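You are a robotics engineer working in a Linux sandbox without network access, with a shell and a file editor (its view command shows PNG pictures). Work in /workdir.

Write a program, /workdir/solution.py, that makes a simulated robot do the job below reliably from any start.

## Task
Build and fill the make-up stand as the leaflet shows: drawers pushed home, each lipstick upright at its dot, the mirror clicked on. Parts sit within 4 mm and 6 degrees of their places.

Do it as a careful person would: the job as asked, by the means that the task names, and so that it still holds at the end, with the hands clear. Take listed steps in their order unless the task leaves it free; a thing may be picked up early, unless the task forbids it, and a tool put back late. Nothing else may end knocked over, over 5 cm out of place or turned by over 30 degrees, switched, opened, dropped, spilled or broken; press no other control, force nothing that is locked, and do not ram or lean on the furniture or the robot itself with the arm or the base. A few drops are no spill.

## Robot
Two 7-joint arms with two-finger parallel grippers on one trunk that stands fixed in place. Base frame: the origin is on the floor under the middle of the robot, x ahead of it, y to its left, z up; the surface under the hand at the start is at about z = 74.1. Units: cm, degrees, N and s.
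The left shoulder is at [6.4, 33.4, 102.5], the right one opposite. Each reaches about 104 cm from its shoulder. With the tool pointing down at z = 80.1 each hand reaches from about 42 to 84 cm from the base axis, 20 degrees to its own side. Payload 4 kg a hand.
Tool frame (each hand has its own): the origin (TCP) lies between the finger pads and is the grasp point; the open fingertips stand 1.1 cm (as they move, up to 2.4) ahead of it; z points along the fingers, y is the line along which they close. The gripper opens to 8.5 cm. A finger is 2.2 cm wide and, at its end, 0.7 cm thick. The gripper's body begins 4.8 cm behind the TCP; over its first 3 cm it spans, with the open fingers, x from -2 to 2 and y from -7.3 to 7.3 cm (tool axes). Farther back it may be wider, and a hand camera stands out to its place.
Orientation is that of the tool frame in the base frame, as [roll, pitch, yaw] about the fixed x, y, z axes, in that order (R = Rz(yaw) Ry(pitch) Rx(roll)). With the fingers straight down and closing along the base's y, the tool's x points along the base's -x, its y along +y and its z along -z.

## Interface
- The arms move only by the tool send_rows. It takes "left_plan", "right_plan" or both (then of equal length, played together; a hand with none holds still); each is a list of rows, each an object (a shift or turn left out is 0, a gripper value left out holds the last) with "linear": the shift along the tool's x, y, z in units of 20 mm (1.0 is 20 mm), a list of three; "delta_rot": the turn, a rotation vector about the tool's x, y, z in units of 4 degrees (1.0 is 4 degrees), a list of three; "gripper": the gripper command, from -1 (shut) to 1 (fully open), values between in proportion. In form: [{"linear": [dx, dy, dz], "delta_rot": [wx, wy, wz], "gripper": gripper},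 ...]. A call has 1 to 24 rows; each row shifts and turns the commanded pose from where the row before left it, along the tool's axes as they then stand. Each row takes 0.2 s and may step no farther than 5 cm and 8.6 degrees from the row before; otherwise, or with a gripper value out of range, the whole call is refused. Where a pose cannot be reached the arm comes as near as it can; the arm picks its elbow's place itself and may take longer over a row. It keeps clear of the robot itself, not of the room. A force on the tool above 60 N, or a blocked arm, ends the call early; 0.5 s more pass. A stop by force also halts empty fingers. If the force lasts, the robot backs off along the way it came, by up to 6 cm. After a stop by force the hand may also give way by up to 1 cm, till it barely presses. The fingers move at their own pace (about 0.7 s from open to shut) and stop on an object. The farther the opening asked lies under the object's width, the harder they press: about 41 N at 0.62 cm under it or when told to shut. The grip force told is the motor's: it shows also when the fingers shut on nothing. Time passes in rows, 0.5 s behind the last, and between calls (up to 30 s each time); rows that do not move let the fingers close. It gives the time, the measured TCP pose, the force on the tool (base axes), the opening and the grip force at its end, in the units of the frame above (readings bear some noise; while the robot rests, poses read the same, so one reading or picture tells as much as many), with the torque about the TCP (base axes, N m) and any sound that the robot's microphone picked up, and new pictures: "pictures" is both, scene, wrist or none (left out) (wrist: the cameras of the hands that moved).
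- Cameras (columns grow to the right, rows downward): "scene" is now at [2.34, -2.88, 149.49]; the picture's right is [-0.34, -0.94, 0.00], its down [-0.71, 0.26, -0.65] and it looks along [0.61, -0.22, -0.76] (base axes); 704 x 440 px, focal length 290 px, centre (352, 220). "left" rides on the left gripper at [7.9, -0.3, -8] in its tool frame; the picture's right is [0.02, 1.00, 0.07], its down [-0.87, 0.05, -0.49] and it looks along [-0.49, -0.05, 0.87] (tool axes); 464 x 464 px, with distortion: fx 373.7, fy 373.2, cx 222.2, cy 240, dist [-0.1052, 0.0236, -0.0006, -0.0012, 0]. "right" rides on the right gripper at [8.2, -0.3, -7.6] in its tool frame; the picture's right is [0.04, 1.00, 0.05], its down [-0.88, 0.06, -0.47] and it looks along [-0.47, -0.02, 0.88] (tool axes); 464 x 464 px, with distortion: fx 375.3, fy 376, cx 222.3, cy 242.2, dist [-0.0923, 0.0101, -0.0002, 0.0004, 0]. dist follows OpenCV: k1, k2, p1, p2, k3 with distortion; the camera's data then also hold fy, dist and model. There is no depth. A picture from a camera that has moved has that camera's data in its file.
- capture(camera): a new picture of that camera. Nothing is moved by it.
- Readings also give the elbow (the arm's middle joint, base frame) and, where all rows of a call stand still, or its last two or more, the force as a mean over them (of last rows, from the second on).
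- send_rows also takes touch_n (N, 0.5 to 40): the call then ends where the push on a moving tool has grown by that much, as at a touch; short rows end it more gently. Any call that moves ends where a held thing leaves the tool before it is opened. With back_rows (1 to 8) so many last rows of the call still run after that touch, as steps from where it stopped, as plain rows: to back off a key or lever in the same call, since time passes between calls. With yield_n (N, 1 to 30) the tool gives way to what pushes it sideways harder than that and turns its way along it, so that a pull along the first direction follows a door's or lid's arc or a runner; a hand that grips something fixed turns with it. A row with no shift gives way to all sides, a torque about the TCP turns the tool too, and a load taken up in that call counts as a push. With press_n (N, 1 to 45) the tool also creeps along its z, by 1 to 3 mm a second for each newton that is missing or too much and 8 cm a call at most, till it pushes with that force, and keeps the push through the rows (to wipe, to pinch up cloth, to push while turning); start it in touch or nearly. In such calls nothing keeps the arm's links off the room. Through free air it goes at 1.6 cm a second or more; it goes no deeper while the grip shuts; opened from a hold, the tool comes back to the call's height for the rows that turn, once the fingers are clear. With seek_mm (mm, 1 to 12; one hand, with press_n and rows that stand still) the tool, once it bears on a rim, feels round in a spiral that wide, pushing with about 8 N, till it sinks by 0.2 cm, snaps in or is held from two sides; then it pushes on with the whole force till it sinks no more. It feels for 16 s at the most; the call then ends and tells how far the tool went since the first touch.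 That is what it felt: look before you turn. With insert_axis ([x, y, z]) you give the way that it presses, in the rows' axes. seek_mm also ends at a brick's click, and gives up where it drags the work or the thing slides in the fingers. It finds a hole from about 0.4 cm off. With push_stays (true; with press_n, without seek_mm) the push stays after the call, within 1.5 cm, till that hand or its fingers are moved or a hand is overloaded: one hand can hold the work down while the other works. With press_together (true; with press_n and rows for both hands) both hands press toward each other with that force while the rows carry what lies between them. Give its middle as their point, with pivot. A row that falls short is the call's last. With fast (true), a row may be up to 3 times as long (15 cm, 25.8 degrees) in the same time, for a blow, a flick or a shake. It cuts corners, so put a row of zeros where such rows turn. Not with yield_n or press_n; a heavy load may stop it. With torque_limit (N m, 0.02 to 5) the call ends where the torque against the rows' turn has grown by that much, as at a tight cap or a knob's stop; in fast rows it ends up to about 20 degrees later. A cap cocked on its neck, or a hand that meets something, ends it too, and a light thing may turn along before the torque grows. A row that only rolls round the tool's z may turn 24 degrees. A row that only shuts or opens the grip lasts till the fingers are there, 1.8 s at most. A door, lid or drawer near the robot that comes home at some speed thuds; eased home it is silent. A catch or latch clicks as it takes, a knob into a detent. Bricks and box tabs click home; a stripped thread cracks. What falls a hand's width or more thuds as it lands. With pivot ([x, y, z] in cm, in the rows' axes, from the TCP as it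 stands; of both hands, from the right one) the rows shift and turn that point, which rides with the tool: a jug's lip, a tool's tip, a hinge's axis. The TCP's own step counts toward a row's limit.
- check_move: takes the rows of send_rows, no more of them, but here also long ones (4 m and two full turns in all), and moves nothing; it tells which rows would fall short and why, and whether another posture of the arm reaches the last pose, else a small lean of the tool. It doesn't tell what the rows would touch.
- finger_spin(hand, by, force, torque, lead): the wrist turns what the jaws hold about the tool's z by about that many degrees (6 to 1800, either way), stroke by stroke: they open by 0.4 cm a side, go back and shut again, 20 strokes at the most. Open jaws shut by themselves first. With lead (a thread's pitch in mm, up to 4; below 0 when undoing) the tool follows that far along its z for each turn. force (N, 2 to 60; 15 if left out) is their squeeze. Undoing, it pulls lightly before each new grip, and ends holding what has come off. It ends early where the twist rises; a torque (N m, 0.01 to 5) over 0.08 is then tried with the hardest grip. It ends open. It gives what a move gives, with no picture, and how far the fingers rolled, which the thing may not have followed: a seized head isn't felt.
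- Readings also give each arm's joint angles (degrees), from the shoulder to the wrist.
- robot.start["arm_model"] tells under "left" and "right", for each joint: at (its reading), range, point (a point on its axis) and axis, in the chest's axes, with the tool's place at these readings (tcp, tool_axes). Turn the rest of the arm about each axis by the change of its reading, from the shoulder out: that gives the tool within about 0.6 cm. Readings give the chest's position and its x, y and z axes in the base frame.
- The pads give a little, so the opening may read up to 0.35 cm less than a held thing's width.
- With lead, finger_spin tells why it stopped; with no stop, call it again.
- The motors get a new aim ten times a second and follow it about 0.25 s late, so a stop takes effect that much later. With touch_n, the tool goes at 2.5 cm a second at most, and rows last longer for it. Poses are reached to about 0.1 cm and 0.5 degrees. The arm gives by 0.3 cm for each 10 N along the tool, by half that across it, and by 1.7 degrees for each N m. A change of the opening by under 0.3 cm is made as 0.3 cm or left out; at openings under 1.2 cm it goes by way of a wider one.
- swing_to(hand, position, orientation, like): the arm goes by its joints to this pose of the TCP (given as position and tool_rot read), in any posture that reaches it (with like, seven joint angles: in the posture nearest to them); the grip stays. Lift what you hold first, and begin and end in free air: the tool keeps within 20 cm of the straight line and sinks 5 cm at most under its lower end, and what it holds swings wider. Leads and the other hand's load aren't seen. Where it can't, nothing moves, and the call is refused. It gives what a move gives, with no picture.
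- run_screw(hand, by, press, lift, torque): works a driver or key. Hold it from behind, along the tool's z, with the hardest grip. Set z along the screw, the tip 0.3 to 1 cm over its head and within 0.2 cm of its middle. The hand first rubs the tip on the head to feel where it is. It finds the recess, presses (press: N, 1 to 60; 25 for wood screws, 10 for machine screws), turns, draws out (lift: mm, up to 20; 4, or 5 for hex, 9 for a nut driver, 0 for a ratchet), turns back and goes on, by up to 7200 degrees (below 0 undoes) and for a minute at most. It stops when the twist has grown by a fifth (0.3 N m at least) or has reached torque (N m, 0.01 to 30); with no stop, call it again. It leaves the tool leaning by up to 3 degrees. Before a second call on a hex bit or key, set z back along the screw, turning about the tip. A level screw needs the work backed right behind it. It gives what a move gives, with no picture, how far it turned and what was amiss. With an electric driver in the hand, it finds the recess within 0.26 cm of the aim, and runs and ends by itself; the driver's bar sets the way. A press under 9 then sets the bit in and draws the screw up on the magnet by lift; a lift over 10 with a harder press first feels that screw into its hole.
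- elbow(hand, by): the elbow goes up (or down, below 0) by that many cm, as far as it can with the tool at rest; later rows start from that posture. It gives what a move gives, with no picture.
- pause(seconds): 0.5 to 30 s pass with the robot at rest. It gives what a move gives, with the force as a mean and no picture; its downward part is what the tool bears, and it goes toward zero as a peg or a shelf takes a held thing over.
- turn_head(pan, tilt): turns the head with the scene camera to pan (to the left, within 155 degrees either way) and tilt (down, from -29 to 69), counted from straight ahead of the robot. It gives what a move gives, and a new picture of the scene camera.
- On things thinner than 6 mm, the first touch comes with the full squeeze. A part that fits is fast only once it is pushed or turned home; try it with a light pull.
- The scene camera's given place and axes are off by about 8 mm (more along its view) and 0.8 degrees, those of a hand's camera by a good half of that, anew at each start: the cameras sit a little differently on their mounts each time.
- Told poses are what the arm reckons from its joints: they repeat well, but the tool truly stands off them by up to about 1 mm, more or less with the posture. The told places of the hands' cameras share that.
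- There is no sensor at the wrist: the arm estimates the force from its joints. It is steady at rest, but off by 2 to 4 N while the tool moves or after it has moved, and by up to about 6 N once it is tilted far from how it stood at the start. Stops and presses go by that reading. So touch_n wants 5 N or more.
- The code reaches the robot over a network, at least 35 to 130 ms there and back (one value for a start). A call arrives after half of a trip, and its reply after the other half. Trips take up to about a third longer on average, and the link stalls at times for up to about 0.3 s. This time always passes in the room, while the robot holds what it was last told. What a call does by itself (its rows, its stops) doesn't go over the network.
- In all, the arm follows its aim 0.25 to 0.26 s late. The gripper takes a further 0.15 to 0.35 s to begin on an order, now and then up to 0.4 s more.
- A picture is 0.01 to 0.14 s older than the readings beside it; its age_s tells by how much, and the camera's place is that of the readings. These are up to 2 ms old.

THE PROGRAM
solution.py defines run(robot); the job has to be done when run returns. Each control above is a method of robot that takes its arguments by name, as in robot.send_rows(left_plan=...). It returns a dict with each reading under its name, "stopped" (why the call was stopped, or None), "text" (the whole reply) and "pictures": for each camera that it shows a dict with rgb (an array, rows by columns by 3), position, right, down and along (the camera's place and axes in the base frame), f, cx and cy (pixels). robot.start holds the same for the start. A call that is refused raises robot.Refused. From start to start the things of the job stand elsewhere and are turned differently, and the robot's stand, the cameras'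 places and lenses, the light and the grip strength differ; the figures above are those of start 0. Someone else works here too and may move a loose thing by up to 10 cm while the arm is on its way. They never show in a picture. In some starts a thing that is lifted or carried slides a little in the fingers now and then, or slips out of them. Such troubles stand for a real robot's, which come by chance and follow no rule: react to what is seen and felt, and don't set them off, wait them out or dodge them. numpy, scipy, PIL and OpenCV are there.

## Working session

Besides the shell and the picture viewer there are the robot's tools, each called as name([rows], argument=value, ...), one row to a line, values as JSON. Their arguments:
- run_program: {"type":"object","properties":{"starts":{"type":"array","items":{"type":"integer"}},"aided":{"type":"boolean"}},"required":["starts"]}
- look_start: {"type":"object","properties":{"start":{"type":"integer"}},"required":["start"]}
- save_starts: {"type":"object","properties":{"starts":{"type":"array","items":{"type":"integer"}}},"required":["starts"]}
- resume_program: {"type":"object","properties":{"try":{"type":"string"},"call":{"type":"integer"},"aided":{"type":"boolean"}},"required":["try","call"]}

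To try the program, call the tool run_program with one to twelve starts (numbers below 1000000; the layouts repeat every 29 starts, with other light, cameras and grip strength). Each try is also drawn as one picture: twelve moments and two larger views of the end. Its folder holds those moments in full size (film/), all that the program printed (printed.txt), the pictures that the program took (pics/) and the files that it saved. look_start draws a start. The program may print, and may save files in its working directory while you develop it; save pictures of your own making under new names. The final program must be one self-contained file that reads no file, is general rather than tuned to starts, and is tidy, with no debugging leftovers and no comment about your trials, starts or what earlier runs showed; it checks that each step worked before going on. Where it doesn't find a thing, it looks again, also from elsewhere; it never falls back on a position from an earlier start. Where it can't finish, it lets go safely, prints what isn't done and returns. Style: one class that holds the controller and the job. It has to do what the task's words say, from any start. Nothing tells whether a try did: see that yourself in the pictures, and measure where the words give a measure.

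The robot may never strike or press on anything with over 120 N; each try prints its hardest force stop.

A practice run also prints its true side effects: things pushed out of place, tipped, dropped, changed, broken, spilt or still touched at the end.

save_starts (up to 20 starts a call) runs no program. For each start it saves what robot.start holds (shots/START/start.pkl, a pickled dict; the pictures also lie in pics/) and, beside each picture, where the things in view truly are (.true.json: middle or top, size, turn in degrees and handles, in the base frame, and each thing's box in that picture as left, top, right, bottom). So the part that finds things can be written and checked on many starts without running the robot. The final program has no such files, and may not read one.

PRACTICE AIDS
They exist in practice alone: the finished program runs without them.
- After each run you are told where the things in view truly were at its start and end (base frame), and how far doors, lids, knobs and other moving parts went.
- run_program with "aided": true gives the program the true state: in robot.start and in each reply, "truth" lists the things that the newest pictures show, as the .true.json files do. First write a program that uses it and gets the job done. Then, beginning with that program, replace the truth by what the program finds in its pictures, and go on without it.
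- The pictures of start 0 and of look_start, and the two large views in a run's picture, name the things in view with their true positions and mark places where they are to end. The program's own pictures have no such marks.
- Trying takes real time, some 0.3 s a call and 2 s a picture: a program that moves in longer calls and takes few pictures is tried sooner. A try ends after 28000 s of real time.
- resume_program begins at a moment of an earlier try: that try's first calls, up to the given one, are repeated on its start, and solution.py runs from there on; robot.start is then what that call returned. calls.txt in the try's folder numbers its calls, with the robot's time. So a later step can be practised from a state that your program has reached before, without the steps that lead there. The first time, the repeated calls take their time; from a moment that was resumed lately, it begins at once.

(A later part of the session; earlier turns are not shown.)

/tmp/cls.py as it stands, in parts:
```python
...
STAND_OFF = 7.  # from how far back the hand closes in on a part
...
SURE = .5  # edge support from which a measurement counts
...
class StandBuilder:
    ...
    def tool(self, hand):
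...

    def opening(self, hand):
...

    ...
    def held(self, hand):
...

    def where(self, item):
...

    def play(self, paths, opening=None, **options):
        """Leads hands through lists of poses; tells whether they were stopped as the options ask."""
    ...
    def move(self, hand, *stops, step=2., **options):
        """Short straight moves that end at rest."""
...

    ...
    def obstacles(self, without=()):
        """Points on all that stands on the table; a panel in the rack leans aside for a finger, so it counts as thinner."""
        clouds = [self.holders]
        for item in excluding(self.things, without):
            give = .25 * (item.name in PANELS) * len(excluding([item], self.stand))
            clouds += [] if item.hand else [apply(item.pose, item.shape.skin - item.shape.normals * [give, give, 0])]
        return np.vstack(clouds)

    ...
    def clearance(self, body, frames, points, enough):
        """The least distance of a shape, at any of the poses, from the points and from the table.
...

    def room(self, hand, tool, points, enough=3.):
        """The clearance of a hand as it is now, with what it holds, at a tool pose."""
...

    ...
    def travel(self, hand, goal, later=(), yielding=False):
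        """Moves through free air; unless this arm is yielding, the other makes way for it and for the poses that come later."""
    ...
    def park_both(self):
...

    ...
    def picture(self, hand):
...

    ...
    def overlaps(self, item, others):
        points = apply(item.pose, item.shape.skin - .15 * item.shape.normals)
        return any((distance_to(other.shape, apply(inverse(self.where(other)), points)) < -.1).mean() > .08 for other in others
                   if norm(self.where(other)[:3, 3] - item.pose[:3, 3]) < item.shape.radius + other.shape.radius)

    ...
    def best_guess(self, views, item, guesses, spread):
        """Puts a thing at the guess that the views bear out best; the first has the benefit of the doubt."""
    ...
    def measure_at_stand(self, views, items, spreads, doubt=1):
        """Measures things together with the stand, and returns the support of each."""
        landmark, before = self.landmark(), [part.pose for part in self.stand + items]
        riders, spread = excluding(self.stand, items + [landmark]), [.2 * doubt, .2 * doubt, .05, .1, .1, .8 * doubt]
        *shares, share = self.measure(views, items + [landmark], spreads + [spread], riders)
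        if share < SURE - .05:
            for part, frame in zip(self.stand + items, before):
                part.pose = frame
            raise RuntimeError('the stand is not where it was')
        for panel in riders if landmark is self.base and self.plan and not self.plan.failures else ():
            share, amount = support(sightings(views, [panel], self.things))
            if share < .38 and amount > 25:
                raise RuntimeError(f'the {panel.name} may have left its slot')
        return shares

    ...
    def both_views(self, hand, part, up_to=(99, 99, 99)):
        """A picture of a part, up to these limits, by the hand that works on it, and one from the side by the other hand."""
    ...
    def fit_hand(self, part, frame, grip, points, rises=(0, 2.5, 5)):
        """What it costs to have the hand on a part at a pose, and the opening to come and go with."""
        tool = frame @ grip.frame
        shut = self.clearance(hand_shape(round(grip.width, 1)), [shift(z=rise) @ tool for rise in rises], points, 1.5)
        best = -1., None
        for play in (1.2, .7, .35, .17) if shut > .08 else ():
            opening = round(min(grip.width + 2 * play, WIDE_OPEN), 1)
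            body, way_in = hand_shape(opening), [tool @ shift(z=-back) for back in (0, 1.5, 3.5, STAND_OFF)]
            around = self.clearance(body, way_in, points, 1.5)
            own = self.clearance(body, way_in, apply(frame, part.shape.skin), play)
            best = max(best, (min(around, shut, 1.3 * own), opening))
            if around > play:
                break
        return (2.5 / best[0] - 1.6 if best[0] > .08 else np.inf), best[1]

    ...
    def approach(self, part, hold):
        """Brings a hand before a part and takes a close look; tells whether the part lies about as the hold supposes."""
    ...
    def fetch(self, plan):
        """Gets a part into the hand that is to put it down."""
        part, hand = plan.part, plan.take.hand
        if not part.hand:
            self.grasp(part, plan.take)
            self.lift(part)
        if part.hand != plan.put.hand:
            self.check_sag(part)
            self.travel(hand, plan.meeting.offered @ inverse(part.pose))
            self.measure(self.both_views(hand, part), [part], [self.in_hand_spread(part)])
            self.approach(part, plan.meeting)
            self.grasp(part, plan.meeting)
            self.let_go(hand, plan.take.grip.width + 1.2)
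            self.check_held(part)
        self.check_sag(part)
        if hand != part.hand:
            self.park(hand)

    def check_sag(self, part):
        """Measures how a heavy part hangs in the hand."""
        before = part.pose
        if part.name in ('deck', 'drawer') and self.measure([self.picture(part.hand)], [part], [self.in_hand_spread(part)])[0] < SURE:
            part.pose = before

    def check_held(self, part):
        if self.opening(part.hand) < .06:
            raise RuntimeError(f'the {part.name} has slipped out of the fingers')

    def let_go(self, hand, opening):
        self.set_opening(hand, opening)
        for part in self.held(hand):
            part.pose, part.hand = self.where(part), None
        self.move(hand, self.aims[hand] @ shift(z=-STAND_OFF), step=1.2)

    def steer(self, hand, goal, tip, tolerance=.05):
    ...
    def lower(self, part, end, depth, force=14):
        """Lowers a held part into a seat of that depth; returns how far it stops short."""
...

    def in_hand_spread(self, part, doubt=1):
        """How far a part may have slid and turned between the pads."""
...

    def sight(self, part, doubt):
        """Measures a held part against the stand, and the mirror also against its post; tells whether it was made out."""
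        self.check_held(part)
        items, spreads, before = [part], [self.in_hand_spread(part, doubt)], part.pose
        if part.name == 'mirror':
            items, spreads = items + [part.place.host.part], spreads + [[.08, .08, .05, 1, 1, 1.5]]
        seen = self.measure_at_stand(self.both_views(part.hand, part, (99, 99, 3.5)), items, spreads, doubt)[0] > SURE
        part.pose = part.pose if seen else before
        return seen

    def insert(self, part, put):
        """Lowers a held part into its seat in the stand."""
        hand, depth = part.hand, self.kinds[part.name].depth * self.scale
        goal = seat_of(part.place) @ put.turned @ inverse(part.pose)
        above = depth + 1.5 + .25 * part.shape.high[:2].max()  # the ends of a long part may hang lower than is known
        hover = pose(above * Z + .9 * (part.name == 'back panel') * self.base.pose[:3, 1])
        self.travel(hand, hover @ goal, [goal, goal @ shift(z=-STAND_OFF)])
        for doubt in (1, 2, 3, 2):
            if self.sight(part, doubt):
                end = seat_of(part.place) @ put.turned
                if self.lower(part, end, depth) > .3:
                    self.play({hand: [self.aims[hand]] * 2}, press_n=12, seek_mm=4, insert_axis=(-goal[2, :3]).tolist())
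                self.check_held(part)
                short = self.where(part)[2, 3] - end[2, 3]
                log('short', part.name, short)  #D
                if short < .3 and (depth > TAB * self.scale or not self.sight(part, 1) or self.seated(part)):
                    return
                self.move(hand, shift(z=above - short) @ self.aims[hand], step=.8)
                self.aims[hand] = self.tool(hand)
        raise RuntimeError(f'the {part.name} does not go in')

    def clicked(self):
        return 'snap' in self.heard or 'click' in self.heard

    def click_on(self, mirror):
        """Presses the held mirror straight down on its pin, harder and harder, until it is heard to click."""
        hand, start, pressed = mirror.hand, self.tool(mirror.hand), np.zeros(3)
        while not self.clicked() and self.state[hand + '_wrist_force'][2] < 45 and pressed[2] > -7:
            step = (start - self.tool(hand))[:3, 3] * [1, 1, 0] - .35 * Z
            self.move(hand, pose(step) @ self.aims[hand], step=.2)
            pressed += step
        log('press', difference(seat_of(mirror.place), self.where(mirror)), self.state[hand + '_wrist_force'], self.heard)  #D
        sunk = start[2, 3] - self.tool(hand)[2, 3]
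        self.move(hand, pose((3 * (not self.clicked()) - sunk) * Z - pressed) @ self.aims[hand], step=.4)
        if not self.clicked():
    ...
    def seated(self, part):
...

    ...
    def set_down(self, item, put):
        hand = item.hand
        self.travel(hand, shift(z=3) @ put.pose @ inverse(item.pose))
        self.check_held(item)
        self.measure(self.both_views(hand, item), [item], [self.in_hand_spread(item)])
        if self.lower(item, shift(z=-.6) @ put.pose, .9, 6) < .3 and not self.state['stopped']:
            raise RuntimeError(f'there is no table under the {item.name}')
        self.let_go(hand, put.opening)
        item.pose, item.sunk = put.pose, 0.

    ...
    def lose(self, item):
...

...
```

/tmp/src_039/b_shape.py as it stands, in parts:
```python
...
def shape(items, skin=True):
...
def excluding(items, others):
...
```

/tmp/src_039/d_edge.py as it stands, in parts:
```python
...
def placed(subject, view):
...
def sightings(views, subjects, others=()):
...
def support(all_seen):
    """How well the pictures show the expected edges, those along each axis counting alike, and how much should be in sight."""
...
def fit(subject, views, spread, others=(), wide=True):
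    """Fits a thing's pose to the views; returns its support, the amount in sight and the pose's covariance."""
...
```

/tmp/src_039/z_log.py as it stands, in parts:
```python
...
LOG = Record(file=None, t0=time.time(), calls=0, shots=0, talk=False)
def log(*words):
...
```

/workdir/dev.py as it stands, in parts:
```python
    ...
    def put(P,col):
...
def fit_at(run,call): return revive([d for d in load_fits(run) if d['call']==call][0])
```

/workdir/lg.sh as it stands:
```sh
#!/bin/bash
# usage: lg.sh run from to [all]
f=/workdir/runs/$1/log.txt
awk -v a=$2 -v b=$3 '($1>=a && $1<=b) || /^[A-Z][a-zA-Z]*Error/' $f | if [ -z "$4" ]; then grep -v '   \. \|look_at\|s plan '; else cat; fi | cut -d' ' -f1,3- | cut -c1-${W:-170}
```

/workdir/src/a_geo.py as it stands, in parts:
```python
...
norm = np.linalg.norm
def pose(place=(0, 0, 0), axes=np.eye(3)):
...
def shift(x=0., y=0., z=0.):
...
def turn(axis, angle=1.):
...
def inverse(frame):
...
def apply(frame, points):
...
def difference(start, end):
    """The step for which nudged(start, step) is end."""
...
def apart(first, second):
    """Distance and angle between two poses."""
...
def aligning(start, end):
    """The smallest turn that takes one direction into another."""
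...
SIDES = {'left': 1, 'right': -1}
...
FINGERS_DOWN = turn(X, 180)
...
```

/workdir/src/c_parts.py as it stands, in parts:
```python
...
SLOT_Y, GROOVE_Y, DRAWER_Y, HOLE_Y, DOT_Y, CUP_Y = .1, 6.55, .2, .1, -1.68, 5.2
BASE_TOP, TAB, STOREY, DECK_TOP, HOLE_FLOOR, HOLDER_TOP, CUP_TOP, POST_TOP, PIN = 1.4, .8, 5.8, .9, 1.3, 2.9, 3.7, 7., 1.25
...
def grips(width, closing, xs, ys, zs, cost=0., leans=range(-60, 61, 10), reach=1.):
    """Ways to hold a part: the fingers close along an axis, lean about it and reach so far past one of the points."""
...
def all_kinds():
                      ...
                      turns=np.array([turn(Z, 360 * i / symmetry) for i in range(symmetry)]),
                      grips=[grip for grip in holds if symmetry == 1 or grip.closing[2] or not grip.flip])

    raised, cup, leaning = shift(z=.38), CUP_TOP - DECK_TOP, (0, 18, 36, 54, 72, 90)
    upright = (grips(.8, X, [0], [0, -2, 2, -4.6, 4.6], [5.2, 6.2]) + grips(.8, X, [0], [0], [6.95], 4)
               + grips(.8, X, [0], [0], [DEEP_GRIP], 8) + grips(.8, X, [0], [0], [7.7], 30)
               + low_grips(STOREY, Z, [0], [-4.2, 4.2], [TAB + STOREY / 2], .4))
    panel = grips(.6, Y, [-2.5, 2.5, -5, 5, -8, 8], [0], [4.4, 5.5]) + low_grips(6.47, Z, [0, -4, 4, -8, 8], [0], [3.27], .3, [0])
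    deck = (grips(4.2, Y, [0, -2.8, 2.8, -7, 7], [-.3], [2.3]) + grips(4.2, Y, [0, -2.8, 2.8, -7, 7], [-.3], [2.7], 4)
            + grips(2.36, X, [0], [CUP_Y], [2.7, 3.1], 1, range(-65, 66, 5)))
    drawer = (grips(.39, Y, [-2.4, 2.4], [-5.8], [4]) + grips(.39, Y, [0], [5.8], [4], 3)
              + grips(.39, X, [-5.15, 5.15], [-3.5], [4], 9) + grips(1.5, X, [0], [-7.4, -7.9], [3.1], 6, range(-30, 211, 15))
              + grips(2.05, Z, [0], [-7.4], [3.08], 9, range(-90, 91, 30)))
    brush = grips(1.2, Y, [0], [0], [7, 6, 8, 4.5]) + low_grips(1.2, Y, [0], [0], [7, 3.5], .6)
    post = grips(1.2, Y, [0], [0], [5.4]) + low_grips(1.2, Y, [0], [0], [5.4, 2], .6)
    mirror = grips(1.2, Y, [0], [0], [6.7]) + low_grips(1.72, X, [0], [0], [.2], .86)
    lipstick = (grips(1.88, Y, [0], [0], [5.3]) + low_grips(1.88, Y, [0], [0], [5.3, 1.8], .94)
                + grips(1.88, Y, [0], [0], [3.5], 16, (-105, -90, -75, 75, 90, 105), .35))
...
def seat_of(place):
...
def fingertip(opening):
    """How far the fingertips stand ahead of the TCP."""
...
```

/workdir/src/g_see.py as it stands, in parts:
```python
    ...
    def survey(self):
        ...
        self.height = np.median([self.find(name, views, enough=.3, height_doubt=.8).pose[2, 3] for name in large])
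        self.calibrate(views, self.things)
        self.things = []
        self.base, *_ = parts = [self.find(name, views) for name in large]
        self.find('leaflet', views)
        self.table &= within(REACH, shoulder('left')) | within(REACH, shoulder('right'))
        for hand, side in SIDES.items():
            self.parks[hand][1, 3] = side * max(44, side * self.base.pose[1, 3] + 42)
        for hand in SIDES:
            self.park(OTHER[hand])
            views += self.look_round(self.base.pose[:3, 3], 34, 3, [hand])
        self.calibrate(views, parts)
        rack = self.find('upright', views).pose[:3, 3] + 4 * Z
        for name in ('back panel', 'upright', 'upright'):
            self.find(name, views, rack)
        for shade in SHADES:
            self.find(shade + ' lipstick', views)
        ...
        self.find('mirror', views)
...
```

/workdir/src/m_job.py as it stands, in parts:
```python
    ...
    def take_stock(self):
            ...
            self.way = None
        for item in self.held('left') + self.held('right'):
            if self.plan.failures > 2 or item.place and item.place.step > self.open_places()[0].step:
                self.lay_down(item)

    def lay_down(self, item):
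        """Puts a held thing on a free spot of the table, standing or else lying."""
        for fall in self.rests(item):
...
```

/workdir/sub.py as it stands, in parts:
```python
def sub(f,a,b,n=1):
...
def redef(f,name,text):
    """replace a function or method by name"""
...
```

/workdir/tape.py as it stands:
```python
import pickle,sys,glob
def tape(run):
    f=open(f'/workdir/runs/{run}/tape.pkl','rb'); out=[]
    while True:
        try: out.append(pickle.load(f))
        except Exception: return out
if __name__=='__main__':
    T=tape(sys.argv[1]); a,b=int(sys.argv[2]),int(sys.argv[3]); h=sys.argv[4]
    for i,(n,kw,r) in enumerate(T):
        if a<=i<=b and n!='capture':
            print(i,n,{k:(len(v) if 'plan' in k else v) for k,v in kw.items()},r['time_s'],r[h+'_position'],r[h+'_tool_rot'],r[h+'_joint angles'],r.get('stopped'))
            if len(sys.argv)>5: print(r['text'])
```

View /workdir/v/a.jpg

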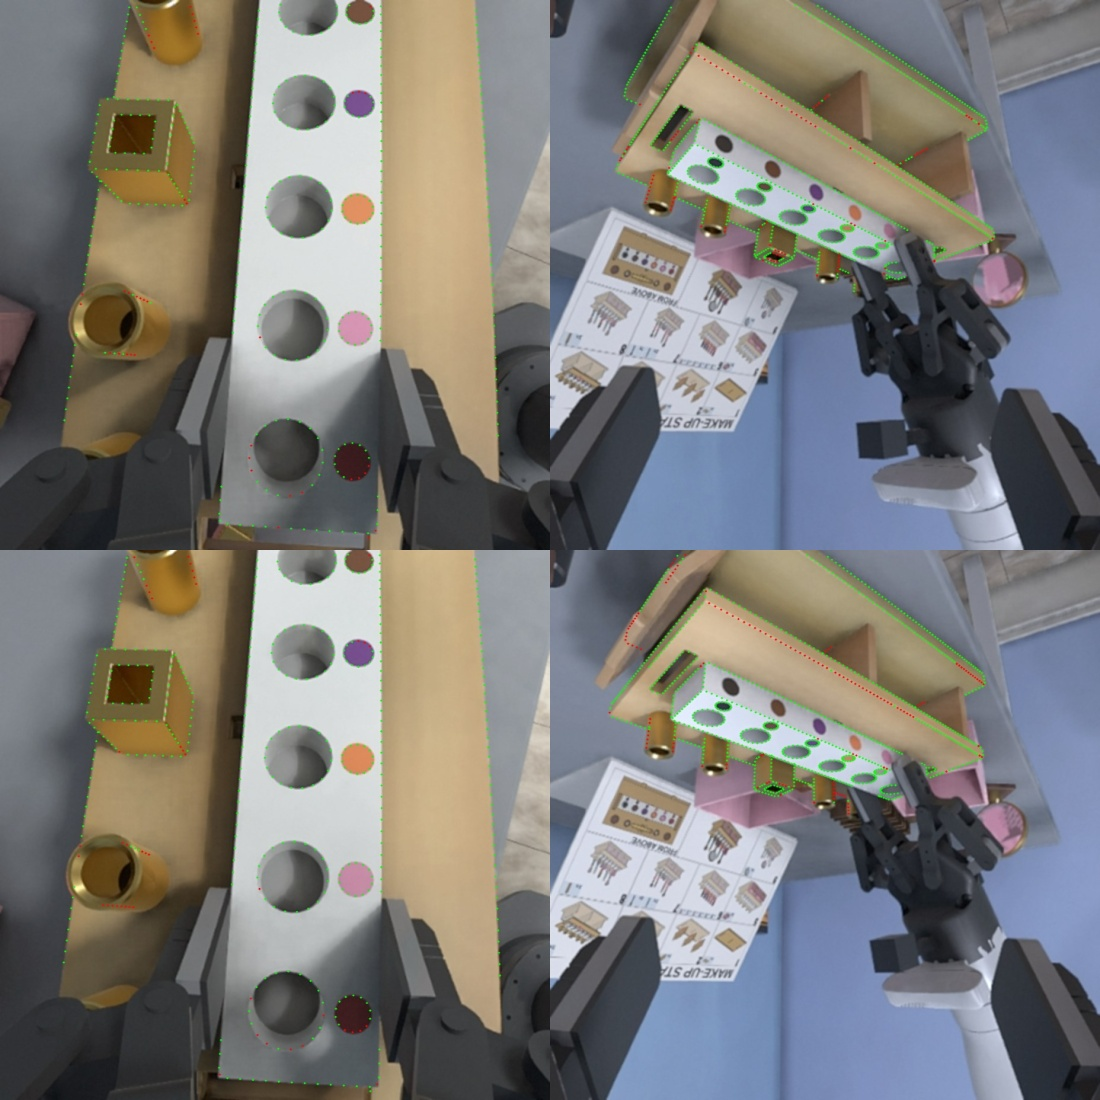

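```bash
cd /workdir && cp -r src src_040 && cat > /tmp/e1.py <<'E'
from sub import *
sub('h','''            share, amount = support(sightings(views, [panel], self.things))
            if share < .38 and amount > 25:
                raise RuntimeError(f'the {panel.name} may have left its slot')
''','''            result = fit(Record(**vars(panel)), views, [.05, .05, .05, 1, 1, .5], excluding(self.things, [panel]))
            if result.support < .33 and result.amount > 20:
                raise RuntimeError(f'the {panel.name} may have left its slot')
''')
sub('g','''        points = apply(item.pose, item.shape.skin - .15 * item.shape.normals)
''','''        points = apply(self.where(item), item.shape.skin - .15 * item.shape.normals)
''')
sub('g','if norm(self.where(other)[:3, 3] - item.pose[:3, 3]) < item','if apart(self.where(other), self.where(item))[0] < item')
redef('j','check_sag','''
    def check_sag(self, part):
        """Measures how a heavy part hangs in the hand."""
        before = part.pose
        if part.name in HEAVY:
            views = [self.picture(part.hand)]
            self.find_swing(views, part)
            if self.measure(views, [part], [self.in_hand_spread(part)])[0] < SURE:
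                part.pose = before

    def find_swing(self, views, part):
        """Finds about how far a held part has swung between the pads."""
        pivot = pose(part.grip.point * self.scale)
        swings = [pivot @ turn(part.grip.closing, angle) @ inverse(pivot) for angle in sorted(range(-35, 36, 7), key=abs)]
        self.best_guess(views, part, part.pose @ np.array(swings), self.in_hand_spread(part))
''')
redef('j','sight','''
    def sight(self, part, doubt):
        """Measures a held part against the stand, and the mirror also against its post; tells whether it was made out."""
        self.check_held(part)
        items, spreads, before = [part], [self.in_hand_spread(part, doubt)], part.pose
        if part.name == 'mirror':
            items, spreads = items + [part.place.host.part], spreads + [[.08, .08, .05, 1, 1, 1.5]]
        views = self.both_views(part.hand, part, (99, 99, 3.5))
        seen = part.name != 'deck' and self.measure_at_stand(views, items, spreads, doubt)[0] > SURE
        if not seen:
            part.pose = before
            self.find_swing(views, part)
            seen = self.measure_at_stand(views, items, [self.in_hand_spread(part)] + spreads[1:], doubt)[0] > SURE
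        part.pose = part.pose if seen else before
        return seen
''')
redef('j','insert','''
    def insert(self, part, put):
        """Lowers a held part into its seat in the stand. One that has swung in the fingers is righted and measured anew first."""
        def poise():
            goal = seat_of(part.place) @ put.turned @ inverse(part.pose)
            self.travel(hand, hover @ goal, [goal, goal @ shift(z=-STAND_OFF)])

        hand, depth = part.hand, self.kinds[part.name].depth * self.scale
        above = depth + 1.5 + .25 * part.shape.high[:2].max()  # the ends of a long part may hang lower than is known
        hover = pose(above * Z + .9 * (part.name == 'back panel') * self.base.pose[:3, 1])
        poise()
        for doubt in (1, 2, 3, 2, 1):
            before = part.pose
            if not self.sight(part, doubt):
                continue
            if apart(before, part.pose)[1] > 3.5:
                gap = self.clearance(part.shape, [self.where(part)], self.obstacles(), 1)
                log('SWUNG', part.name, difference(before, part.pose), gap)  #D
                poise()
                if gap < .3:
                    raise RuntimeError(f'the {part.name} may have brushed the stand')
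                continue
            end = seat_of(part.place) @ put.turned
            if self.lower(part, end, depth) > .3:
                self.play({hand: [self.aims[hand]] * 2}, press_n=12, seek_mm=4, insert_axis=(-self.aims[hand][2, :3]).tolist())
            self.check_held(part)
            short = self.where(part)[2, 3] - end[2, 3]
            log('short', part.name, short)  #D
            if short < .3 and (depth > TAB * self.scale or not self.sight(part, 1) or self.seated(part)):
                return
            self.move(hand, shift(z=above - short) @ self.aims[hand], step=.8)
            self.aims[hand] = self.tool(hand)
        raise RuntimeError(f'the {part.name} does not go in')
''')
sub('j','''            self.measure(self.both_views(hand, part), [part], [self.in_hand_spread(part)])
            self.approach(part, plan.meeting)''','''            self.measure_in_hand(self.both_views(hand, part), part)
            self.approach(part, plan.meeting)''')
sub('k','self.measure(self.both_views(hand, item), [item], [self.in_hand_spread(item)])','self.measure_in_hand(self.both_views(hand, item), item)')
redef('j','check_sag','''
    def check_sag(self, part):
        if part.name in ('deck', 'drawer'):
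            self.measure_in_hand([self.picture(part.hand)], part)
''')
redef('j','find_swing','''
    def measure_in_hand(self, views, part, measure=None):
        """Measures a held part and tells whether it was made out. If that is in doubt, it may have swung between the pads."""
        measure = measure or (lambda: self.measure(views, [part], [self.in_hand_spread(part)]))
        before, pivot = part.pose, pose(part.grip.point * self.scale)
        trials = [(SURE, before), (measure()[0], part.pose)]
        if trials[1][0] < SURE + .1:
            swings = [pivot @ turn(part.grip.closing, angle) @ inverse(pivot) for angle in sorted(range(-35, 36, 7), key=abs)]
            self.best_guess(views, part, before @ np.array(swings), self.in_hand_spread(part))
            trials.append((measure()[0], part.pose))
        share, part.pose = max(trials, key=lambda trial: trial[0])
        return share > SURE
''')
redef('j','sight','''
    def sight(self, part, doubt):
        """Measures a held part against the stand, and the mirror also against its post; tells whether it was made out."""
        self.check_held(part)
        items, spreads, views = [part], [self.in_hand_spread(part, doubt)], self.both_views(part.hand, part, (99, 99, 3.5))
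        if part.name == 'mirror':
            items, spreads = items + [part.place.host.part], spreads + [[.08, .08, .05, 1, 1, 1.5]]
        return self.measure_in_hand(views, part, lambda: self.measure_at_stand(views, items, spreads, doubt))
''')
sub('c','''    deck = (grips(4.2, Y, [0, -2.8, 2.8, -7, 7], [-.3], [2.3]) + grips(4.2, Y, [0, -2.8, 2.8, -7, 7], [-.3], [2.7], 4)
            + grips(2.36, X, [0], [CUP_Y], [2.7, 3.1], 1, range(-65, 66, 5)))''','''    deck = (grips(4.2, Y, [0, -2.8, 2.8], [-.3], [2.3]) + grips(4.2, Y, [0, -2.8, 2.8], [-.3], [2.7], 4)
            + grips(4.2, Y, [-7, 7], [-.3], [2.3, 2.7], 24) + grips(2.36, X, [0], [CUP_Y], [2.7, 3.1], 16, range(-65, 66, 5)))''')
sub('f','give = .25 *','give = .33 *')
sub('i','(1.2, .7, .35, .17)','(1.2, .7, .35, .27, .17)')
E
PYTHONPATH=. python /tmp/e1.py && cat > /tmp/t1.py <<'E'
from dev import *
import time
LOG.file=open('/dev/null','w'); import dev; dev.log_fit=lambda *a:None
for run,call,pt,back in [('040_start36',245,2.7,240),('040_start36',257,2.7,0),('040_start36',321,2.7,0),('040_start36',446,2.7,0),('040_start36',473,3.1,0),('040_start36',462,3.1,0),('040_start37',199,3.1,0)]:
    p,V,items=fit_at(run,call); d=items[0]
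    d.grip=Record(point=np.array([0,5.2,pt]),closing=X)
    lean={'040_start36':-5 if call<450 else -10}.get(run,-10)
    gs=[pose(d.grip.point*p.scale)@aligning(Y,X)@turn(Y,lean)@FINGERS_DOWN@turn(Z,f)@shift(z=1-fingertip(2.36*p.scale)) for f in (0,180)]
    d.pose=min(map(inverse,gs),key=lambda g:apart(g,d.pose)[1]); b=d.pose
    p.where=lambda t:placed(t,V[0])
    t=time.time(); ok=p.measure_in_hand(V,d); print(run,call,ok,difference(b,d.pose),support(sightings(V,[d],p.things)),time.time()-t)
E
PYTHONPATH=. python /tmp/t1.py
```

```text
Traceback (most recent call last):
  File "/tmp/t1.py", line 1, in <module>
    from dev import *
  File "/workdir/dev.py", line 2, in <module>
    for _f in sorted(glob.glob('/workdir/src/[a-e]_*.py')): exec(compile(open(_f).read(),_f,'exec'))
                                                            ~~~~^^^^^^^^^^^^^^^^^^^^^^^^^^^^^^^^^^^^
  File "/workdir/src/a_geo.py", line 8, in <module>
    import cv2
ModuleNotFoundError: No module named 'cv2'
```

```bash
cd /workdir && echo $PYTHONPATH; cp /tmp/t1.py t_swing.py && python t_swing.py
```

```text
  File "/workdir/t_swing.py", line 11, in <module>
    t=time.time(); ok=p.measure_in_hand(V,d); print(run,call,ok,difference(b,d.pose),support(sightings(V,[d],p.things)),time.time()-t)
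                      ~~~~~~~~~~~~~~~~~^^^^^
  File "/tmp/cls.py", line 723, in measure_in_hand
    trials = [(SURE, before), (measure()[0], part.pose)]
                               ~~~~~~~^^
  File "/tmp/cls.py", line 721, in <lambda>
    measure = measure or (lambda: self.measure(views, [part], [self.in_hand_spread(part)]))
                                  ~~~~~~~~~~~~^^^^^^^^^^^^^^^^^^^^^^^^^^^^^^^^^^^^^^^^^^^^
  File "/tmp/cls.py", line 458, in measure
    search(edges_of(item), item, spread, lambda seen: leverage(seen, placed(seen.subject, seen.view)))
           ~~~~~~~~^^^^^^
  File "/tmp/cls.py", line 453, in edges_of
    helpers = sightings(views, riders if item is self.base else (), self.things)
                                                 ^^^^^^^^^
AttributeError: 'StandBuilder' object has no attribute 'base'
```

```bash
cd /workdir && sed -i 's/d=items\[0\]/d=items[0]; p.base=None/' t_swing.py && python t_swing.py
```

```text
040_start36 245 True [ 0.01  0.17 -0.55  5.32 -0.14 -0.02] (np.float64(0.6197095012263993), np.float64(297.5)) 0.5629186630249023
040_start36 257 True [ 0.03  1.23 -2.16 25.64 -0.12  0.09] (np.float64(0.6264316100729252), np.float64(874.3909708188369)) 1.3512356281280518
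040_start36 321 True [ 0.04  1.42 -2.46 26.89 -0.32  0.1 ] (np.float64(0.7163191306348173), np.float64(887.6374000832313)) 1.2968766689300537
040_start36 446 True [ 0.02  0.84 -1.63 14.21 -0.33  0.01] (np.float64(0.7105185987936202), np.float64(835.4229587571964)) 1.0576982498168945
040_start36 473 True [ 0.02  0.99 -1.52 18.64 -0.11  0.07] (np.float64(0.713697444239362), np.float64(905.9172830145106)) 1.2264816761016846
040_start36 462 True [ 0.02  0.12 -0.23  2.54 -0.12  0.05] (np.float64(0.6504128523664793), np.float64(300.15954456016857)) 0.0669257640838623
040_start37 199 True [-0.01 -0.06  0.11 -0.13  0.11  0.02] (np.float64(0.5960127663949363), np.float64(320.2128524724807)) 0.6273283958435059
```

```bash
cd /workdir && W=170 ./lg.sh 040_start40 331 472 | awk '!($2=="still" && $(NF-7)>.6)' | grep -v POINT; echo ...;  W=170 ./lg.sh 040_start40 890 975 | awk '!($2=="still" && $(NF-7)>.6)' | grep -v POINT; ls runs/040_start40 | grep 'fit_03[3-9]'
```

```text
331 measure deck 0.71 [-0.04 0.01 0.03 -0.05 0.43 -0.28] base 0.52 [0.24 0.14 -0.01 0 -0.02 3.07] [0.08 -0.02 0.01 0.04 -0.12 0.01]
331 MISHAP the upright may have left its slot work>advance>carry_out>insert>sight>measure_at_stand
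361 still base 0.11 1093.41 [-0.21 0.95 0.03 -0.32 -0.95 0.11]
366 measure base 0.10 [-0.15 0.98 0 -0.34 -0.51 -1.7] [-0.01 0 0 0 -0.02 0.01]
366 likeliest base 0.44 19 [55.88 3.75 74.77]
366 measure base 0.59 [-0.01 0 0.03 -0.02 0.06 0.02] [0.04 -0.02 -0.03 -0.02 -0.02 -0.12] [-0.02 0.06 -0.04 0.01 0 -0.09] [-0.02 0.07 -0.05 0.01 0 -0.1]
366 UNSEATED back panel [-0.03 0.46 -0.11 -0.63 -0.02 0]
366 still upright 0.33 362.47 [0.12 -0.41 0.11 0.38 -0.03 0.8]
374 measure upright 0.60 [0.49 -0.09 -0.03 0.13 3.12 0.6] [-0.01 0.01 0 0.03 0.01 -0.03]
374 UNSEATED upright [-0.69 0.04 -0.03 -0.25 -3.42 -0.05]
374 still ruby lipstick 0.00 0.00 [0 0 0 0 0 0]
379 measure ruby lipstick 0.83 [-0.09 -0.04 -0.08 -0.12 0.27 0] [0 0.01 -0.01 -0.01 0 0]
387 measure powder brush 0.82 [-0.01 0.04 0.02 0.14 0.11 0] [-0.01 0.01 0.01 -0.01 -0.01 0]
387 still shadow brush 0.00 0.00 [0 0 0 0 0 0]
391 ELBOW left [34 34 -21 91 12 23 63] [48 32 0 92 -19 24 89]
393 measure shadow brush 0.84 [-0.01 -0.03 -0.02 -0.04 0 0] [0 0.02 0.01 -0.03 -0.01 0]
393 still post 0.00 0.00 [0 0 0 0 0 0]
398 measure post 0.76 [0.01 0.02 -0.01 0.11 -0.13 -0.22] [-0.01 0 -0.01 0 -0.02 0]
410 measure deck 0.69 [0.05 0.18 -0.48 4.79 -0.52 0.32] [0 0.04 0.03 -0.04 0 -0.03]
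417 jobs [14, 10, 24, 10, 26, 10, 26, 28, 16, 14, 14, 16, 28, 16, 16, 17, 17, 8, 14]
417 stand 1 stay 73.09 best 73.09 73.09 [55.88 3.74 74.77 0 0 130.9] [55.88 3.74 74.77 0 0 130.9]
417 CHOSEN upright right [0 0 5.2] 0 1.38 3.20 right [0 0 5.2] 0 1.07 3.20 meet None cost 2.45
425 measure upright 0.69 [-0.01 0.01 0.01 -0.14 0.12 0]
436 measure upright 0.71 [-0.02 0.1 -0.01 -0.45 0.18 0.12] base 0.67 [-0.11 0.02 -0.04 -0.01 0.04 0] [-0.04 -0.01 -0.07 0.06 0.07 0]
441 short upright 0.03
443 measure upright 0.55 [0.02 -0.04 -0.07 0.02 -0.13 0.06] base 0.65 [0.02 -0.03 -0.04 -0.05 -0.04 -0.01] [0 -0.06 -0.06 0.06 0.08 -0.04]
447 measure upright 0.72 [-0.06 -0.02 0.07 0.03 0.62 -0.04] base 0.66 [-0.02 0.02 -0.03 0.05 0.01 0.05] [0.02 -0.05 -0.04 0.09 0.09 -0.01]
447 PLACED upright [-0.01 -0.06 -0.01 -0.07 0.29 -0.04]
447 CHOSEN back panel right [5 0 4.4] 10 2.20 3.00 right [5 0 4.4] 10 2.23 3.00 meet None cost 4.43
452 measure back panel 0.75 [0.02 0.01 0.02 0.04 -0.03 0.03]
462 measure back panel 0.79 [-0.05 -0.08 0.04 -0.42 0.03 0.26] base 0.69 [-0.01 0.35 0.07 0.02 0.02 0.07] [-0.03 -0.01 0.03 -0.07 0.01 0.01]
465 short back panel 0.00
467 measure back panel 0.81 [-0.1 0.04 -0.26 0.09 -0.03 -0.09] base 0.60 [0 -0.06 -0.01 -0.01 0.04 -0.29] [-0.01 0.02 0.01 -0.03 0.01 0.06]
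471 measure back panel 0.81 [-0.08 0.01 0.11 -0.16 0.43 0.45] base 0.67 [-0.02 0.03 0.05 0.11 -0.07 0.17] [-0.01 0.05 0.02 -0.07 0.07 -0.02]
471 PLACED back panel [0.12 0 -0.3 0.01 -0.29 0.14]
471 CHOSEN deck right [0 5.2 3.1] -20 1.95 4.60 right [0 5.2 3.1] -20 3.39 4.60 meet None cost 5.33
...
890 measure powder brush 0.29 [-0.2 -0.04 0 0.01 -0.03 0]
890 MISHAP the powder brush is not where it was work>advance>approach
926 measure deck 0.73 [0 0.03 -0.04 0.02 0.01 -0.01] [0.04 0.03 -0.04 0.01 0 0] [0.04 0.03 -0.03 0.01 0 0] [-0.02 0 -0.01 -0.02 0.02 0]
926 still drawer 0.50 45.44 [0.11 -0.09 -0.01 0.2 -0.07 -0.74]
933 measure drawer 0.55 [-0.01 0.01 -0.03 0.8 -0.12 0.29] [0 0 0 0 0 0]
933 still mirror 0.58 200.02 [0.05 0.01 -0.02 0.3 -0.24 0.08]
941 measure mirror 0.57 [-0.02 -0.05 0.01 -0.12 -0.27 0.22] [0.01 0.01 0.01 -0.02 0.01 0]
941 CHOSEN powder brush right [0 0 6] 40 4.08 3.50 right [0 0 6] 40 5.97 3.50 meet None cost 10.06
947 measure powder brush 0.82 [-0.06 0.06 0.03 -0.01 0.01 0]
963 measure powder brush 0.75 [-0.06 0.02 0.05 0.37 0.22 0] deck 0.69 [0.03 0.04 -0.03 0.01 -0.02 0.04] [-0.02 -0.03 -0.09 0.01 0.08 0.03]
966 short powder brush 0.12
970 measure powder brush 0.80 [-0.05 -0.01 -0.05 0.02 0.05 0] deck 0.72 [0.05 -0.01 0 -0.03 -0.02 -0.05] [0.02 -0.01 -0.11 0.01 0.09 0.05]
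970 PLACED powder brush [-0.01 0.03 0.08 -0.07 0.09 0]
970 CHOSEN post right [0 0 5.4] 0 0.63 3.50 right [0 0 5.4] 0 1.20 3.50 meet None cost 1.83
974 measure post 0.56 [0 0.01 0 0.01 0.04 -0.79]
fit_0331_deck.jpg
fit_0366_base.jpg
fit_0374_upright.jpg
fit_0379_ruby.jpg
fit_0387_powder.jpg
fit_0393_shadow.jpg
fit_0398_post.jpg
```

```bash
cd /workdir && cat > /tmp/e2.py <<'E'
from sub import *
sub('m','''        for hand in SIDES:
            for item in self.held(hand) if self.opening(hand) < .06 else ():
                self.lose(item)
        self.park_both()''','''        for item in self.held('left') + self.held('right'):
            if self.opening(item.hand) < .06:
                self.lose(item)
            elif item.name != 'drawer' and self.room(item.hand, self.aims[item.hand], self.obstacles()) < .2:  # still in a seat
                self.move(item.hand, shift(z=4) @ self.aims[item.hand], step=.4, touch_n=20)
        self.park_both()''')
E
python /tmp/e2.py; cat dry.py | head -70; (python dry.py > dry_041.txt 2>&1 &)
```

```text
import sys,os; os.environ['OMP_NUM_THREADS']=os.environ['OPENBLAS_NUM_THREADS']='1'
import dev
from dev import *
class Dry(StandBuilder):
    def picture(self,hand):
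        return Record(told=self.tool(hand)@self.mounts[hand].told,name=hand)
    def lower(self,*a): r=super().lower(*a); self.state["stopped"]="touch"; return r
    def approach(self,part,hold): b=part.pose; super().approach(part,hold); part.pose=b; return True
    def measure(self,views,items,spreads,*a,**k):
        for t in items:
            if not t.hand and getattr(t,'place',None) and t.name!='drawer':
                S=min(seat_of(t.place)@self.kinds[t.name].turns,key=lambda f:apart(f,t.pose)[1])
                if apart(S,t.pose)[0]<.5: t.pose=S
        if len(views)<2 and len(items)>1: self.blind.append(items[0].name)
        return [1.]*len(items)
    def grasp(self,part,hold): self.w=hold.grip.width; super().grasp(part,hold); self.w=0; self.grasps+=1
    def best_guess(self,*a): pass
    def read_dots(self): self.dots_read=True
    def inspect_stand(self,*a): pass
class Fake:
    class Refused(Exception): pass
    def __init__(self,p): self.p=p; self.rows=0
    def check_move(self,**kw): return dict(text='')
    def elbow(self,**kw): return self.p.state
    def send_rows(self,**kw):
        p=self.p; s=dict(p.state,stopped=None,text='',heard='snap'); LOG.calls+=1
        for h in SIDES:
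            if h+'_plan' in kw:
                T=p.tool(h)
                for r in kw[h+'_plan']:
                    st=np.r_[np.array(r['linear'])*2,np.array(r['delta_rot'])*4]; assert norm(st[:3])<5 and norm(st[3:])<8.6,st
                    T=nudged(T,st); self.rows+=1
                    if 'gripper' in r: s[h+'_opening']=max((r['gripper']+1)/2*8.5,p.w if r['gripper']==-1 else 0)
                s[h+'_position']=T[:3,3]; s[h+'_tool_rot']=Rotation.from_matrix(T[:3,:3]).as_euler('xyz',degrees=True); s[h+'_joint angles']=posture(h,[T])[0]
        return s
def one(i):
    LOG.file=open(f'/workdir/w/dry{i}.txt','w'); LOG.calls=0; LOG.t0=t0=time.time(); dev.log_point=lambda s,*w: log('POINT',*w); dev.log_play=lambda *a:0; dev.sightings=lambda *a:0; dev.support=lambda *a:(1,99)
    p=ready(f'/workdir/w/{i}.pkl'); p.__class__=Dry; p.robot=Fake(p); p.w=0; p.grasps=0; p.blind=[]; p.state=dict(p.state)
    for h,side in SIDES.items():
        p.parks[h]=shift(44,side*max(44,side*p.base.pose[1,3]+42),108)@FINGERS_DOWN; T=p.aims[h]=p.parks[h].copy()
        p.state.update({h+'_position':T[:3,3],h+'_tool_rot':Rotation.from_matrix(T[:3,:3]).as_euler('xyz',degrees=True),h+'_joint angles':posture(h,[T])[0]})
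    c=GRID_ORIGIN+2*CELL*np.argwhere((distance_map(np.vstack([apply(t.pose,t.shape.skin[norm(t.shape.skin,axis=1)<3.5]) for t in p.things if t.name in PANELS]))<1.4)[::2,::2]); p.holders=np.vstack([p.holders]+[np.c_[c,np.full(len(c),p.height+z)] for z in (.9,2.6)])
    p.bounds=ConvexHull(np.vstack([p.obstacles()]+[(shoulder(h),p.parks[h][:3,3]) for h in SIDES])[:,:2]).equations
    err=''
    try: p.work()
    except Exception as e: err=repr(e)+' in '+'>'.join(f.name for f in traceback.extract_tb(e.__traceback__)[2:]); log(traceback.format_exc()); pickle.dump({k:v for k,v in p.__dict__.items() if k!='robot'},open(f'/workdir/w/fail{i}.pkl','wb'))
    L=open(LOG.file.name).read().split('\n'); C=[l.split() for l in L if 'CHOSEN' in l]
    hard=[f"{w[3]}{float(w[-1]):.0f}{'' if w[-3]=='None' else 'H'}" for w in C if float(w[-1])>24]
    faults=[round(float(l.split()[5]),1) for l in L if 'travel fault' in l and float(l.split()[5])>4]
    return f"{i}: {len(p.stand)-1}/19 grasps {p.grasps} drags {sum('DRAG' in l for l in L)} rows {p.robot.rows} {time.time()-t0:.0f}s {' '.join(hard)} faults {faults} {'blind '+str(p.blind) if p.blind else ''} {err}"
if __name__=='__main__':
    import multiprocessing as mp
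    ids=sys.argv[1:] or sorted((os.path.basename(f)[:-4] for f in glob.glob('/workdir/w/[0-9]*.pkl')),key=int)
    with mp.Pool(2) as P:
        for r in P.imap(one,ids): print(r,flush=True)
```

```bash
cd /workdir && cat src/g_see.py
```

```text
    # ------------------------------------------------------------ looking

    def picture(self, hand):
        shot, mount = self.robot.capture(camera=hand)['pictures'][hand], self.mounts[hand]
        tools = {hand: told_camera(shot) @ inverse(mount.told), OTHER[hand]: self.tool(OTHER[hand])}
        return make_view(hand, shot, mount, tools, [thing('hand', hand_shape(self.opening(side)), pose(), side) for side in tools])

    def viewpoint(self, hand, points, distance, dislike, headroom):
        """The best tool pose from which to see the points, and its cost; dislike rates the lines of sight."""
        target, camera = points.mean(0), self.mounts[hand].told @ self.mounts[hand].pose
        obstacles, other = self.obstacles(), OTHER[hand]
        blockers = [(item.shape, self.where(item), -.1) for item in self.things]
        blockers.append((hand_shape(round(self.opening(other), 1)), self.tool(other), .3))
        tools = np.vstack([pose(target) @ GAZES @ shift(z=-distance - more) @ turn(X, -7) @ inverse(camera) for more in (0, 7, 16)])
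        towards = apply(inverse(self.aims[hand] @ camera @ turn(X, 7)), target)
        if angle_between(towards, Z) < 14 and norm(towards) > distance - 5:
            tools = np.vstack([tools, self.aims[hand][None]])
        eyes = (tools @ camera)[:, :3, 3]
        costs = self.strain(hand, tools, 10) + dislike(unit(target - eyes)) + .5 * abs(norm(target - eyes, axis=1) - distance)
        costs += 5 * np.maximum(self.height + headroom - tools[:, 2, 3], 0)
        costs += 4 * (norm(tools[:, :3, 3] - self.aims[hand][:3, 3], axis=1) > .1)
        best = np.inf, None
        for index in np.argsort(costs):
            if costs[index] >= best[0]:
                break
            if self.arm_gap(hand, [tools[index]]) > 6:
                cost = costs[index] + 25 * (1 - unhidden(eyes[index], points, blockers).mean())
                if cost < best[0] and self.clearance(hand_shape(WIDE_OPEN), [tools[index]], obstacles, 4) > 3.9:
                    best = cost, tools[index]
        return best

    def look_at(self, points, distance, dislike, hands=SIDES, headroom=0.):
        """A picture of the points by the free hand that sees them best, as a list of one view or none."""
        for _ in range(4):
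            options = [(*self.viewpoint(hand, points, distance, dislike, headroom), hand) for hand in hands if not self.held(hand)]
            cost, tool, hand = min(options, key=lambda option: option[0])
            log('look_at', hand, cost)  #D
            if tool is None:
                break
            with contextlib.suppress(RuntimeError):
                if sum(apart(tool, self.aims[hand])) > .1:
                    self.travel(hand, tool)
                if self.opening(hand) < 8:
                    self.set_opening(hand, WIDE_OPEN)
                return [self.picture(hand)]
        return []

    def look_round(self, place, distance, count, hands=SIDES):
        """Pictures of a place from several sides, from above whatever may have come to stand there."""
        views = []

        def dislike(rays):
            return 20 * abs(rays[:, 2] + .85) + sum(30 * np.maximum(rays @ view.told[:3, 2] - .5, 0) for view in views)

        for _ in range(count):
            views += self.look_at(np.array([place]), distance, dislike, hands, TALLEST + 2)
        return views

    def sweep(self, skew=0):
        """Pictures of the whole table from above, by both hands at once."""
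        columns = [((8, 0), (-52, -4)), ((28, 10), (-34, -3)), ((44, 20), (-12, 0))]
        views = []
        for x, lean, row in ((66, 36, columns), (51, 17, columns[::-1])):
            for column in row:
                goals = {hand: shift(x, y, self.height + 38) @ turn(X, roll) @ turn(Z, -skew * SIDES[hand])
                         @ turn(Y, -lean) @ FINGERS_DOWN for hand, (y, roll) in zip(SIDES, column)}
                views += self.look_from(goals, WIDE_OPEN)
        return views

    def look_from(self, goals, opening):
        """Takes the free hands, high above the table, to their goals, and a picture with each."""
        paths, goals = {}, {hand: goal for hand, goal in goals.items() if not self.held(hand)}
        for hand, goal in goals.items():
            above = drawn_in(hand, shift(z=goal[2, 3] - self.aims[hand][2, 3]) @ self.aims[hand])
            paths[hand] = route(hand, self.joints(hand), [self.aims[hand], above], [goal])
        self.play(paths, opening)
        return [self.picture(hand) for hand in goals]

    # ------------------------------------------------------------ finding

    def resize(self, factor):
        self.scale *= factor
        for name, kind in self.kinds.items():
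            rescale(kind.shape, 1 if name == 'leaflet' else factor)

    def spread(self, item, spread):
        """The spread of a thing's pose, without the turn that a round thing doesn't show."""
        return np.array(spread, float) * [1, 1, 1, 1, 1, self.kinds[item.name].symmetry != ROUND]

    def overlaps(self, item, others):
        points = apply(self.where(item), item.shape.skin - .15 * item.shape.normals)
        return any((distance_to(other.shape, apply(inverse(self.where(other)), points)) < -.1).mean() > .08 for other in others
                   if apart(self.where(other), self.where(item))[0] < item.shape.radius + other.shape.radius)

    def likeliest(self, name, views, others, stances, near=None, height_doubt=.15, tilt_doubt=.5):
        """The best match in the views for a kind of thing that is none of the others, with its score."""
        kind, area = self.kinds[name], self.table
        if near is not None:
            area = area * within(18, near)
        layer = layer_maker(views, others, self.height, self.table)

        def offers(stance, sunk):
            period = 360 / kind.symmetry if stance[2, 2] > .99 else 360
            for score, frame in proposals(marks_of(kind.shape, stance, sunk), period, layer, area if area.any() else self.table):
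                item = thing(name, kind.shape, shift(z=self.height) @ frame @ stance)
                item.sunk = sunk
                yield score, item

        best = -1., None
        ranked = heapq.merge(*itertools.starmap(offers, stances), key=lambda offer: -offer[0])
        for rank, (_, item) in enumerate(itertools.islice(ranked, 60)):
            upward = abs(item.pose[2, :3])
            shifts = (.25 + .05 * (kind.shape.high - kind.shape.low)) * (1 - upward) + height_doubt * upward
            spread = self.spread(item, np.r_[shifts, tilt_doubt * (1 - upward) + 3 * upward])
            if tilt_doubt > 2:
                fit(item, views, spread, others)
            elif kind.shape.radius < 5.5:
                adjust(sightings(views, [item], others), [(item, spread * [1, 1, 1, 1, 1, 4], item.pose)], (3, 2))
            result = fit(item, views, spread, others, wide=kind.shape.radius >= 5.5)
            score = result.support * result.amount / (result.amount + 8) * colour_match(item, views, others)
            if score > best[0] and not self.overlaps(item, others):
                best = score, item
            if best[0] > FOUND + .1 * (rank < 19) and rank >= (6 if kind.symmetry == 1 else 1):
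                break
        log('likeliest', name, best[0], rank, best[1] and best[1].pose[:3, 3])  #D
        return best

    def find(self, name, views, near=None, stances=None, enough=FOUND, **options):
        """Finds a thing that isn't known yet. Where the views don't show it, more are taken and added to them."""
        kind = self.kinds[name]
        for attempt in range(6):
            score, item = self.likeliest(name, views, self.things, stances or [(kind.stance, kind.sunk)],
                                         near if attempt < 3 else None, **options)
            if score > enough - .01 * attempt:
                self.things.append(item)
                return item
            place = near if near is not None and attempt == 0 else item and apply(item.pose, item.shape.centre)
            if attempt in (2, 4) or place is None:
                self.park_both()
                views += self.sweep(30 * (3 - attempt))
            else:
                views += self.look_round(place, 22 + kind.shape.radius, 2)
        raise LookupError(f'the {name} is nowhere to be seen')

    def calibrate_on_fingers(self, hand, views):
        """Finds how a camera sits on its hand from where it shows the fingers."""
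        mount, trials = self.mounts[hand], []
        for offset in (-.7, 0, .7):
            mount.pose = shift(y=offset)
            search(finger_sightings(views), mount, [.4, .3, .5, .1, .1, .4],
                   lambda seen: -leverage(seen, camera_of(seen.view, seen.subject)))
            fingers = finger_sightings(views)
            adjust(fingers, [(mount, np.full(6, .5), pose())])
            trials.append((support(fingers)[0], mount.pose))
        mount.pose = max(trials, key=lambda trial: trial[0])[1]

    def calibrate(self, views, parts):
        """Fits the cameras' mounts, the kit's scale and the table's height to parts that stand on the table."""
        def scale_and_height(seen):
            outward = ((seen.world - seen.subject.pose[:3, 3]) * seen.gain).sum(1)
            return np.c_[.03 * outward, seen.gain[:, 2]] * (seen.subject.hand is None)

        for tolerance in (5, 4, 3, 2, 1.5, 1, .8, .8):
            for part in parts:
                part.pose = levelled(part.pose, self.height)
            free = [(mount, np.full(6, .5), pose()) for mount in self.mounts.values()]
            free += [(view.error, .6 * ARM_ERROR, pose()) for view in views]
            free += [(part, np.array([1, 1, 0, 0, 0, 5.]), part.pose) for part in parts]
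            step, _ = adjust(sightings(views, parts, self.things) + finger_sightings(views[:6]), free, (tolerance,),
                             scale_and_height, 2)
            self.resize(1 + .03 * step[-2])
            self.height += step[-1]
        log('calibrated', self.scale * 26.4, self.height, *[difference(pose(), m.pose) for m in self.mounts.values()], support(sightings(views, parts, self.things))[0], support(finger_sightings(views[:6]))[0])  #D

    def survey(self):
        """Calibrates the hand cameras and finds all parts and what stands in their way."""
        views = self.look_from({hand: shift(58, y, self.height + 38) @ turn(Y, -30) @ FINGERS_DOWN
                                for hand, y in zip(SIDES, (16, -30))}, 2.5) + self.sweep()
        for hand, mount in self.mounts.items():
            own = [view for view in views if view.name == hand]
            self.calibrate_on_fingers(hand, own[:2])
            mount.table = table_colour(own, self.height)
        self.resize(.96 / self.scale)
        self.things = []
        self.table = table_area(views, self.height)
        large = ('base', 'deck', 'drawer', 'drawer')
        self.height = np.median([self.find(name, views, enough=.3, height_doubt=.8).pose[2, 3] for name in large])
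        self.calibrate(views, self.things)
        self.things = []
        self.base, *_ = parts = [self.find(name, views) for name in large]
        self.find('leaflet', views)
        self.table &= within(REACH, shoulder('left')) | within(REACH, shoulder('right'))
        for hand, side in SIDES.items():
            self.parks[hand][1, 3] = side * max(44, side * self.base.pose[1, 3] + 42)
        for hand in SIDES:
            self.park(OTHER[hand])
            views += self.look_round(self.base.pose[:3, 3], 34, 3, [hand])
        self.calibrate(views, parts)
        rack = self.find('upright', views).pose[:3, 3] + 4 * Z
        for name in ('back panel', 'upright', 'upright'):
            self.find(name, views, rack)
        for shade in SHADES:
            self.find(shade + ' lipstick', views)
        brushes = [self.find(name, views) for name in CUPS for _ in CUPS[name]]
        self.find('mirror', views)
        self.find('post', views, np.mean([part.pose[:3, 3] for part in brushes], axis=0) + 5 * Z, enough=.3)
        self.map_table(views)
        log_survey(self, views)  #D

    def map_table(self, views):
        """Maps the holders, of which the rack is hidden by its panels, the area of the job and the usable table top."""
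        layer = layer_maker(views, self.things, self.height, self.table)
        dark = cv2.morphologyEx(np.uint8(np.maximum(layer('dark', .4), layer('dark', 2.6)) > .55), cv2.MORPH_OPEN, np.ones((4, 4)))
        dark |= distance_map(np.vstack([apply(panel.pose, panel.shape.skin[norm(panel.shape.skin, axis=1) < 3.5])
                                        for panel in self.things if panel.name in PANELS])) < 1.4
        cells = GRID_ORIGIN + 2 * CELL * np.argwhere(dark[::2, ::2])
        cells = cells[KDTree([item.pose[:2, 3] for item in self.things if self.kinds[item.name].stance[2, 3]]).query(cells)[0] < 6]
        self.holders = np.vstack([np.c_[cells, np.full(len(cells), self.height + z)] for z in (.9, 2.6)])
        points = self.obstacles()
        self.bounds = ConvexHull(np.vstack([points] + [(shoulder(hand), self.parks[hand][:3, 3]) for hand in SIDES])[:, :2]).equations
        outside = distance_map(points[points[:, 2] < self.height + 2])
        bare = cv2.morphologyEx(np.uint8(layer('table', 0) > .42), cv2.MORPH_CLOSE, np.ones((3, 3)))
        self.margins = CELL * cv2.distanceTransform((outside < 1.5) | bare & (outside < 11), cv2.DIST_L2, 3)
        self.table = (outside < 3) | self.table & (outside < 25)
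```

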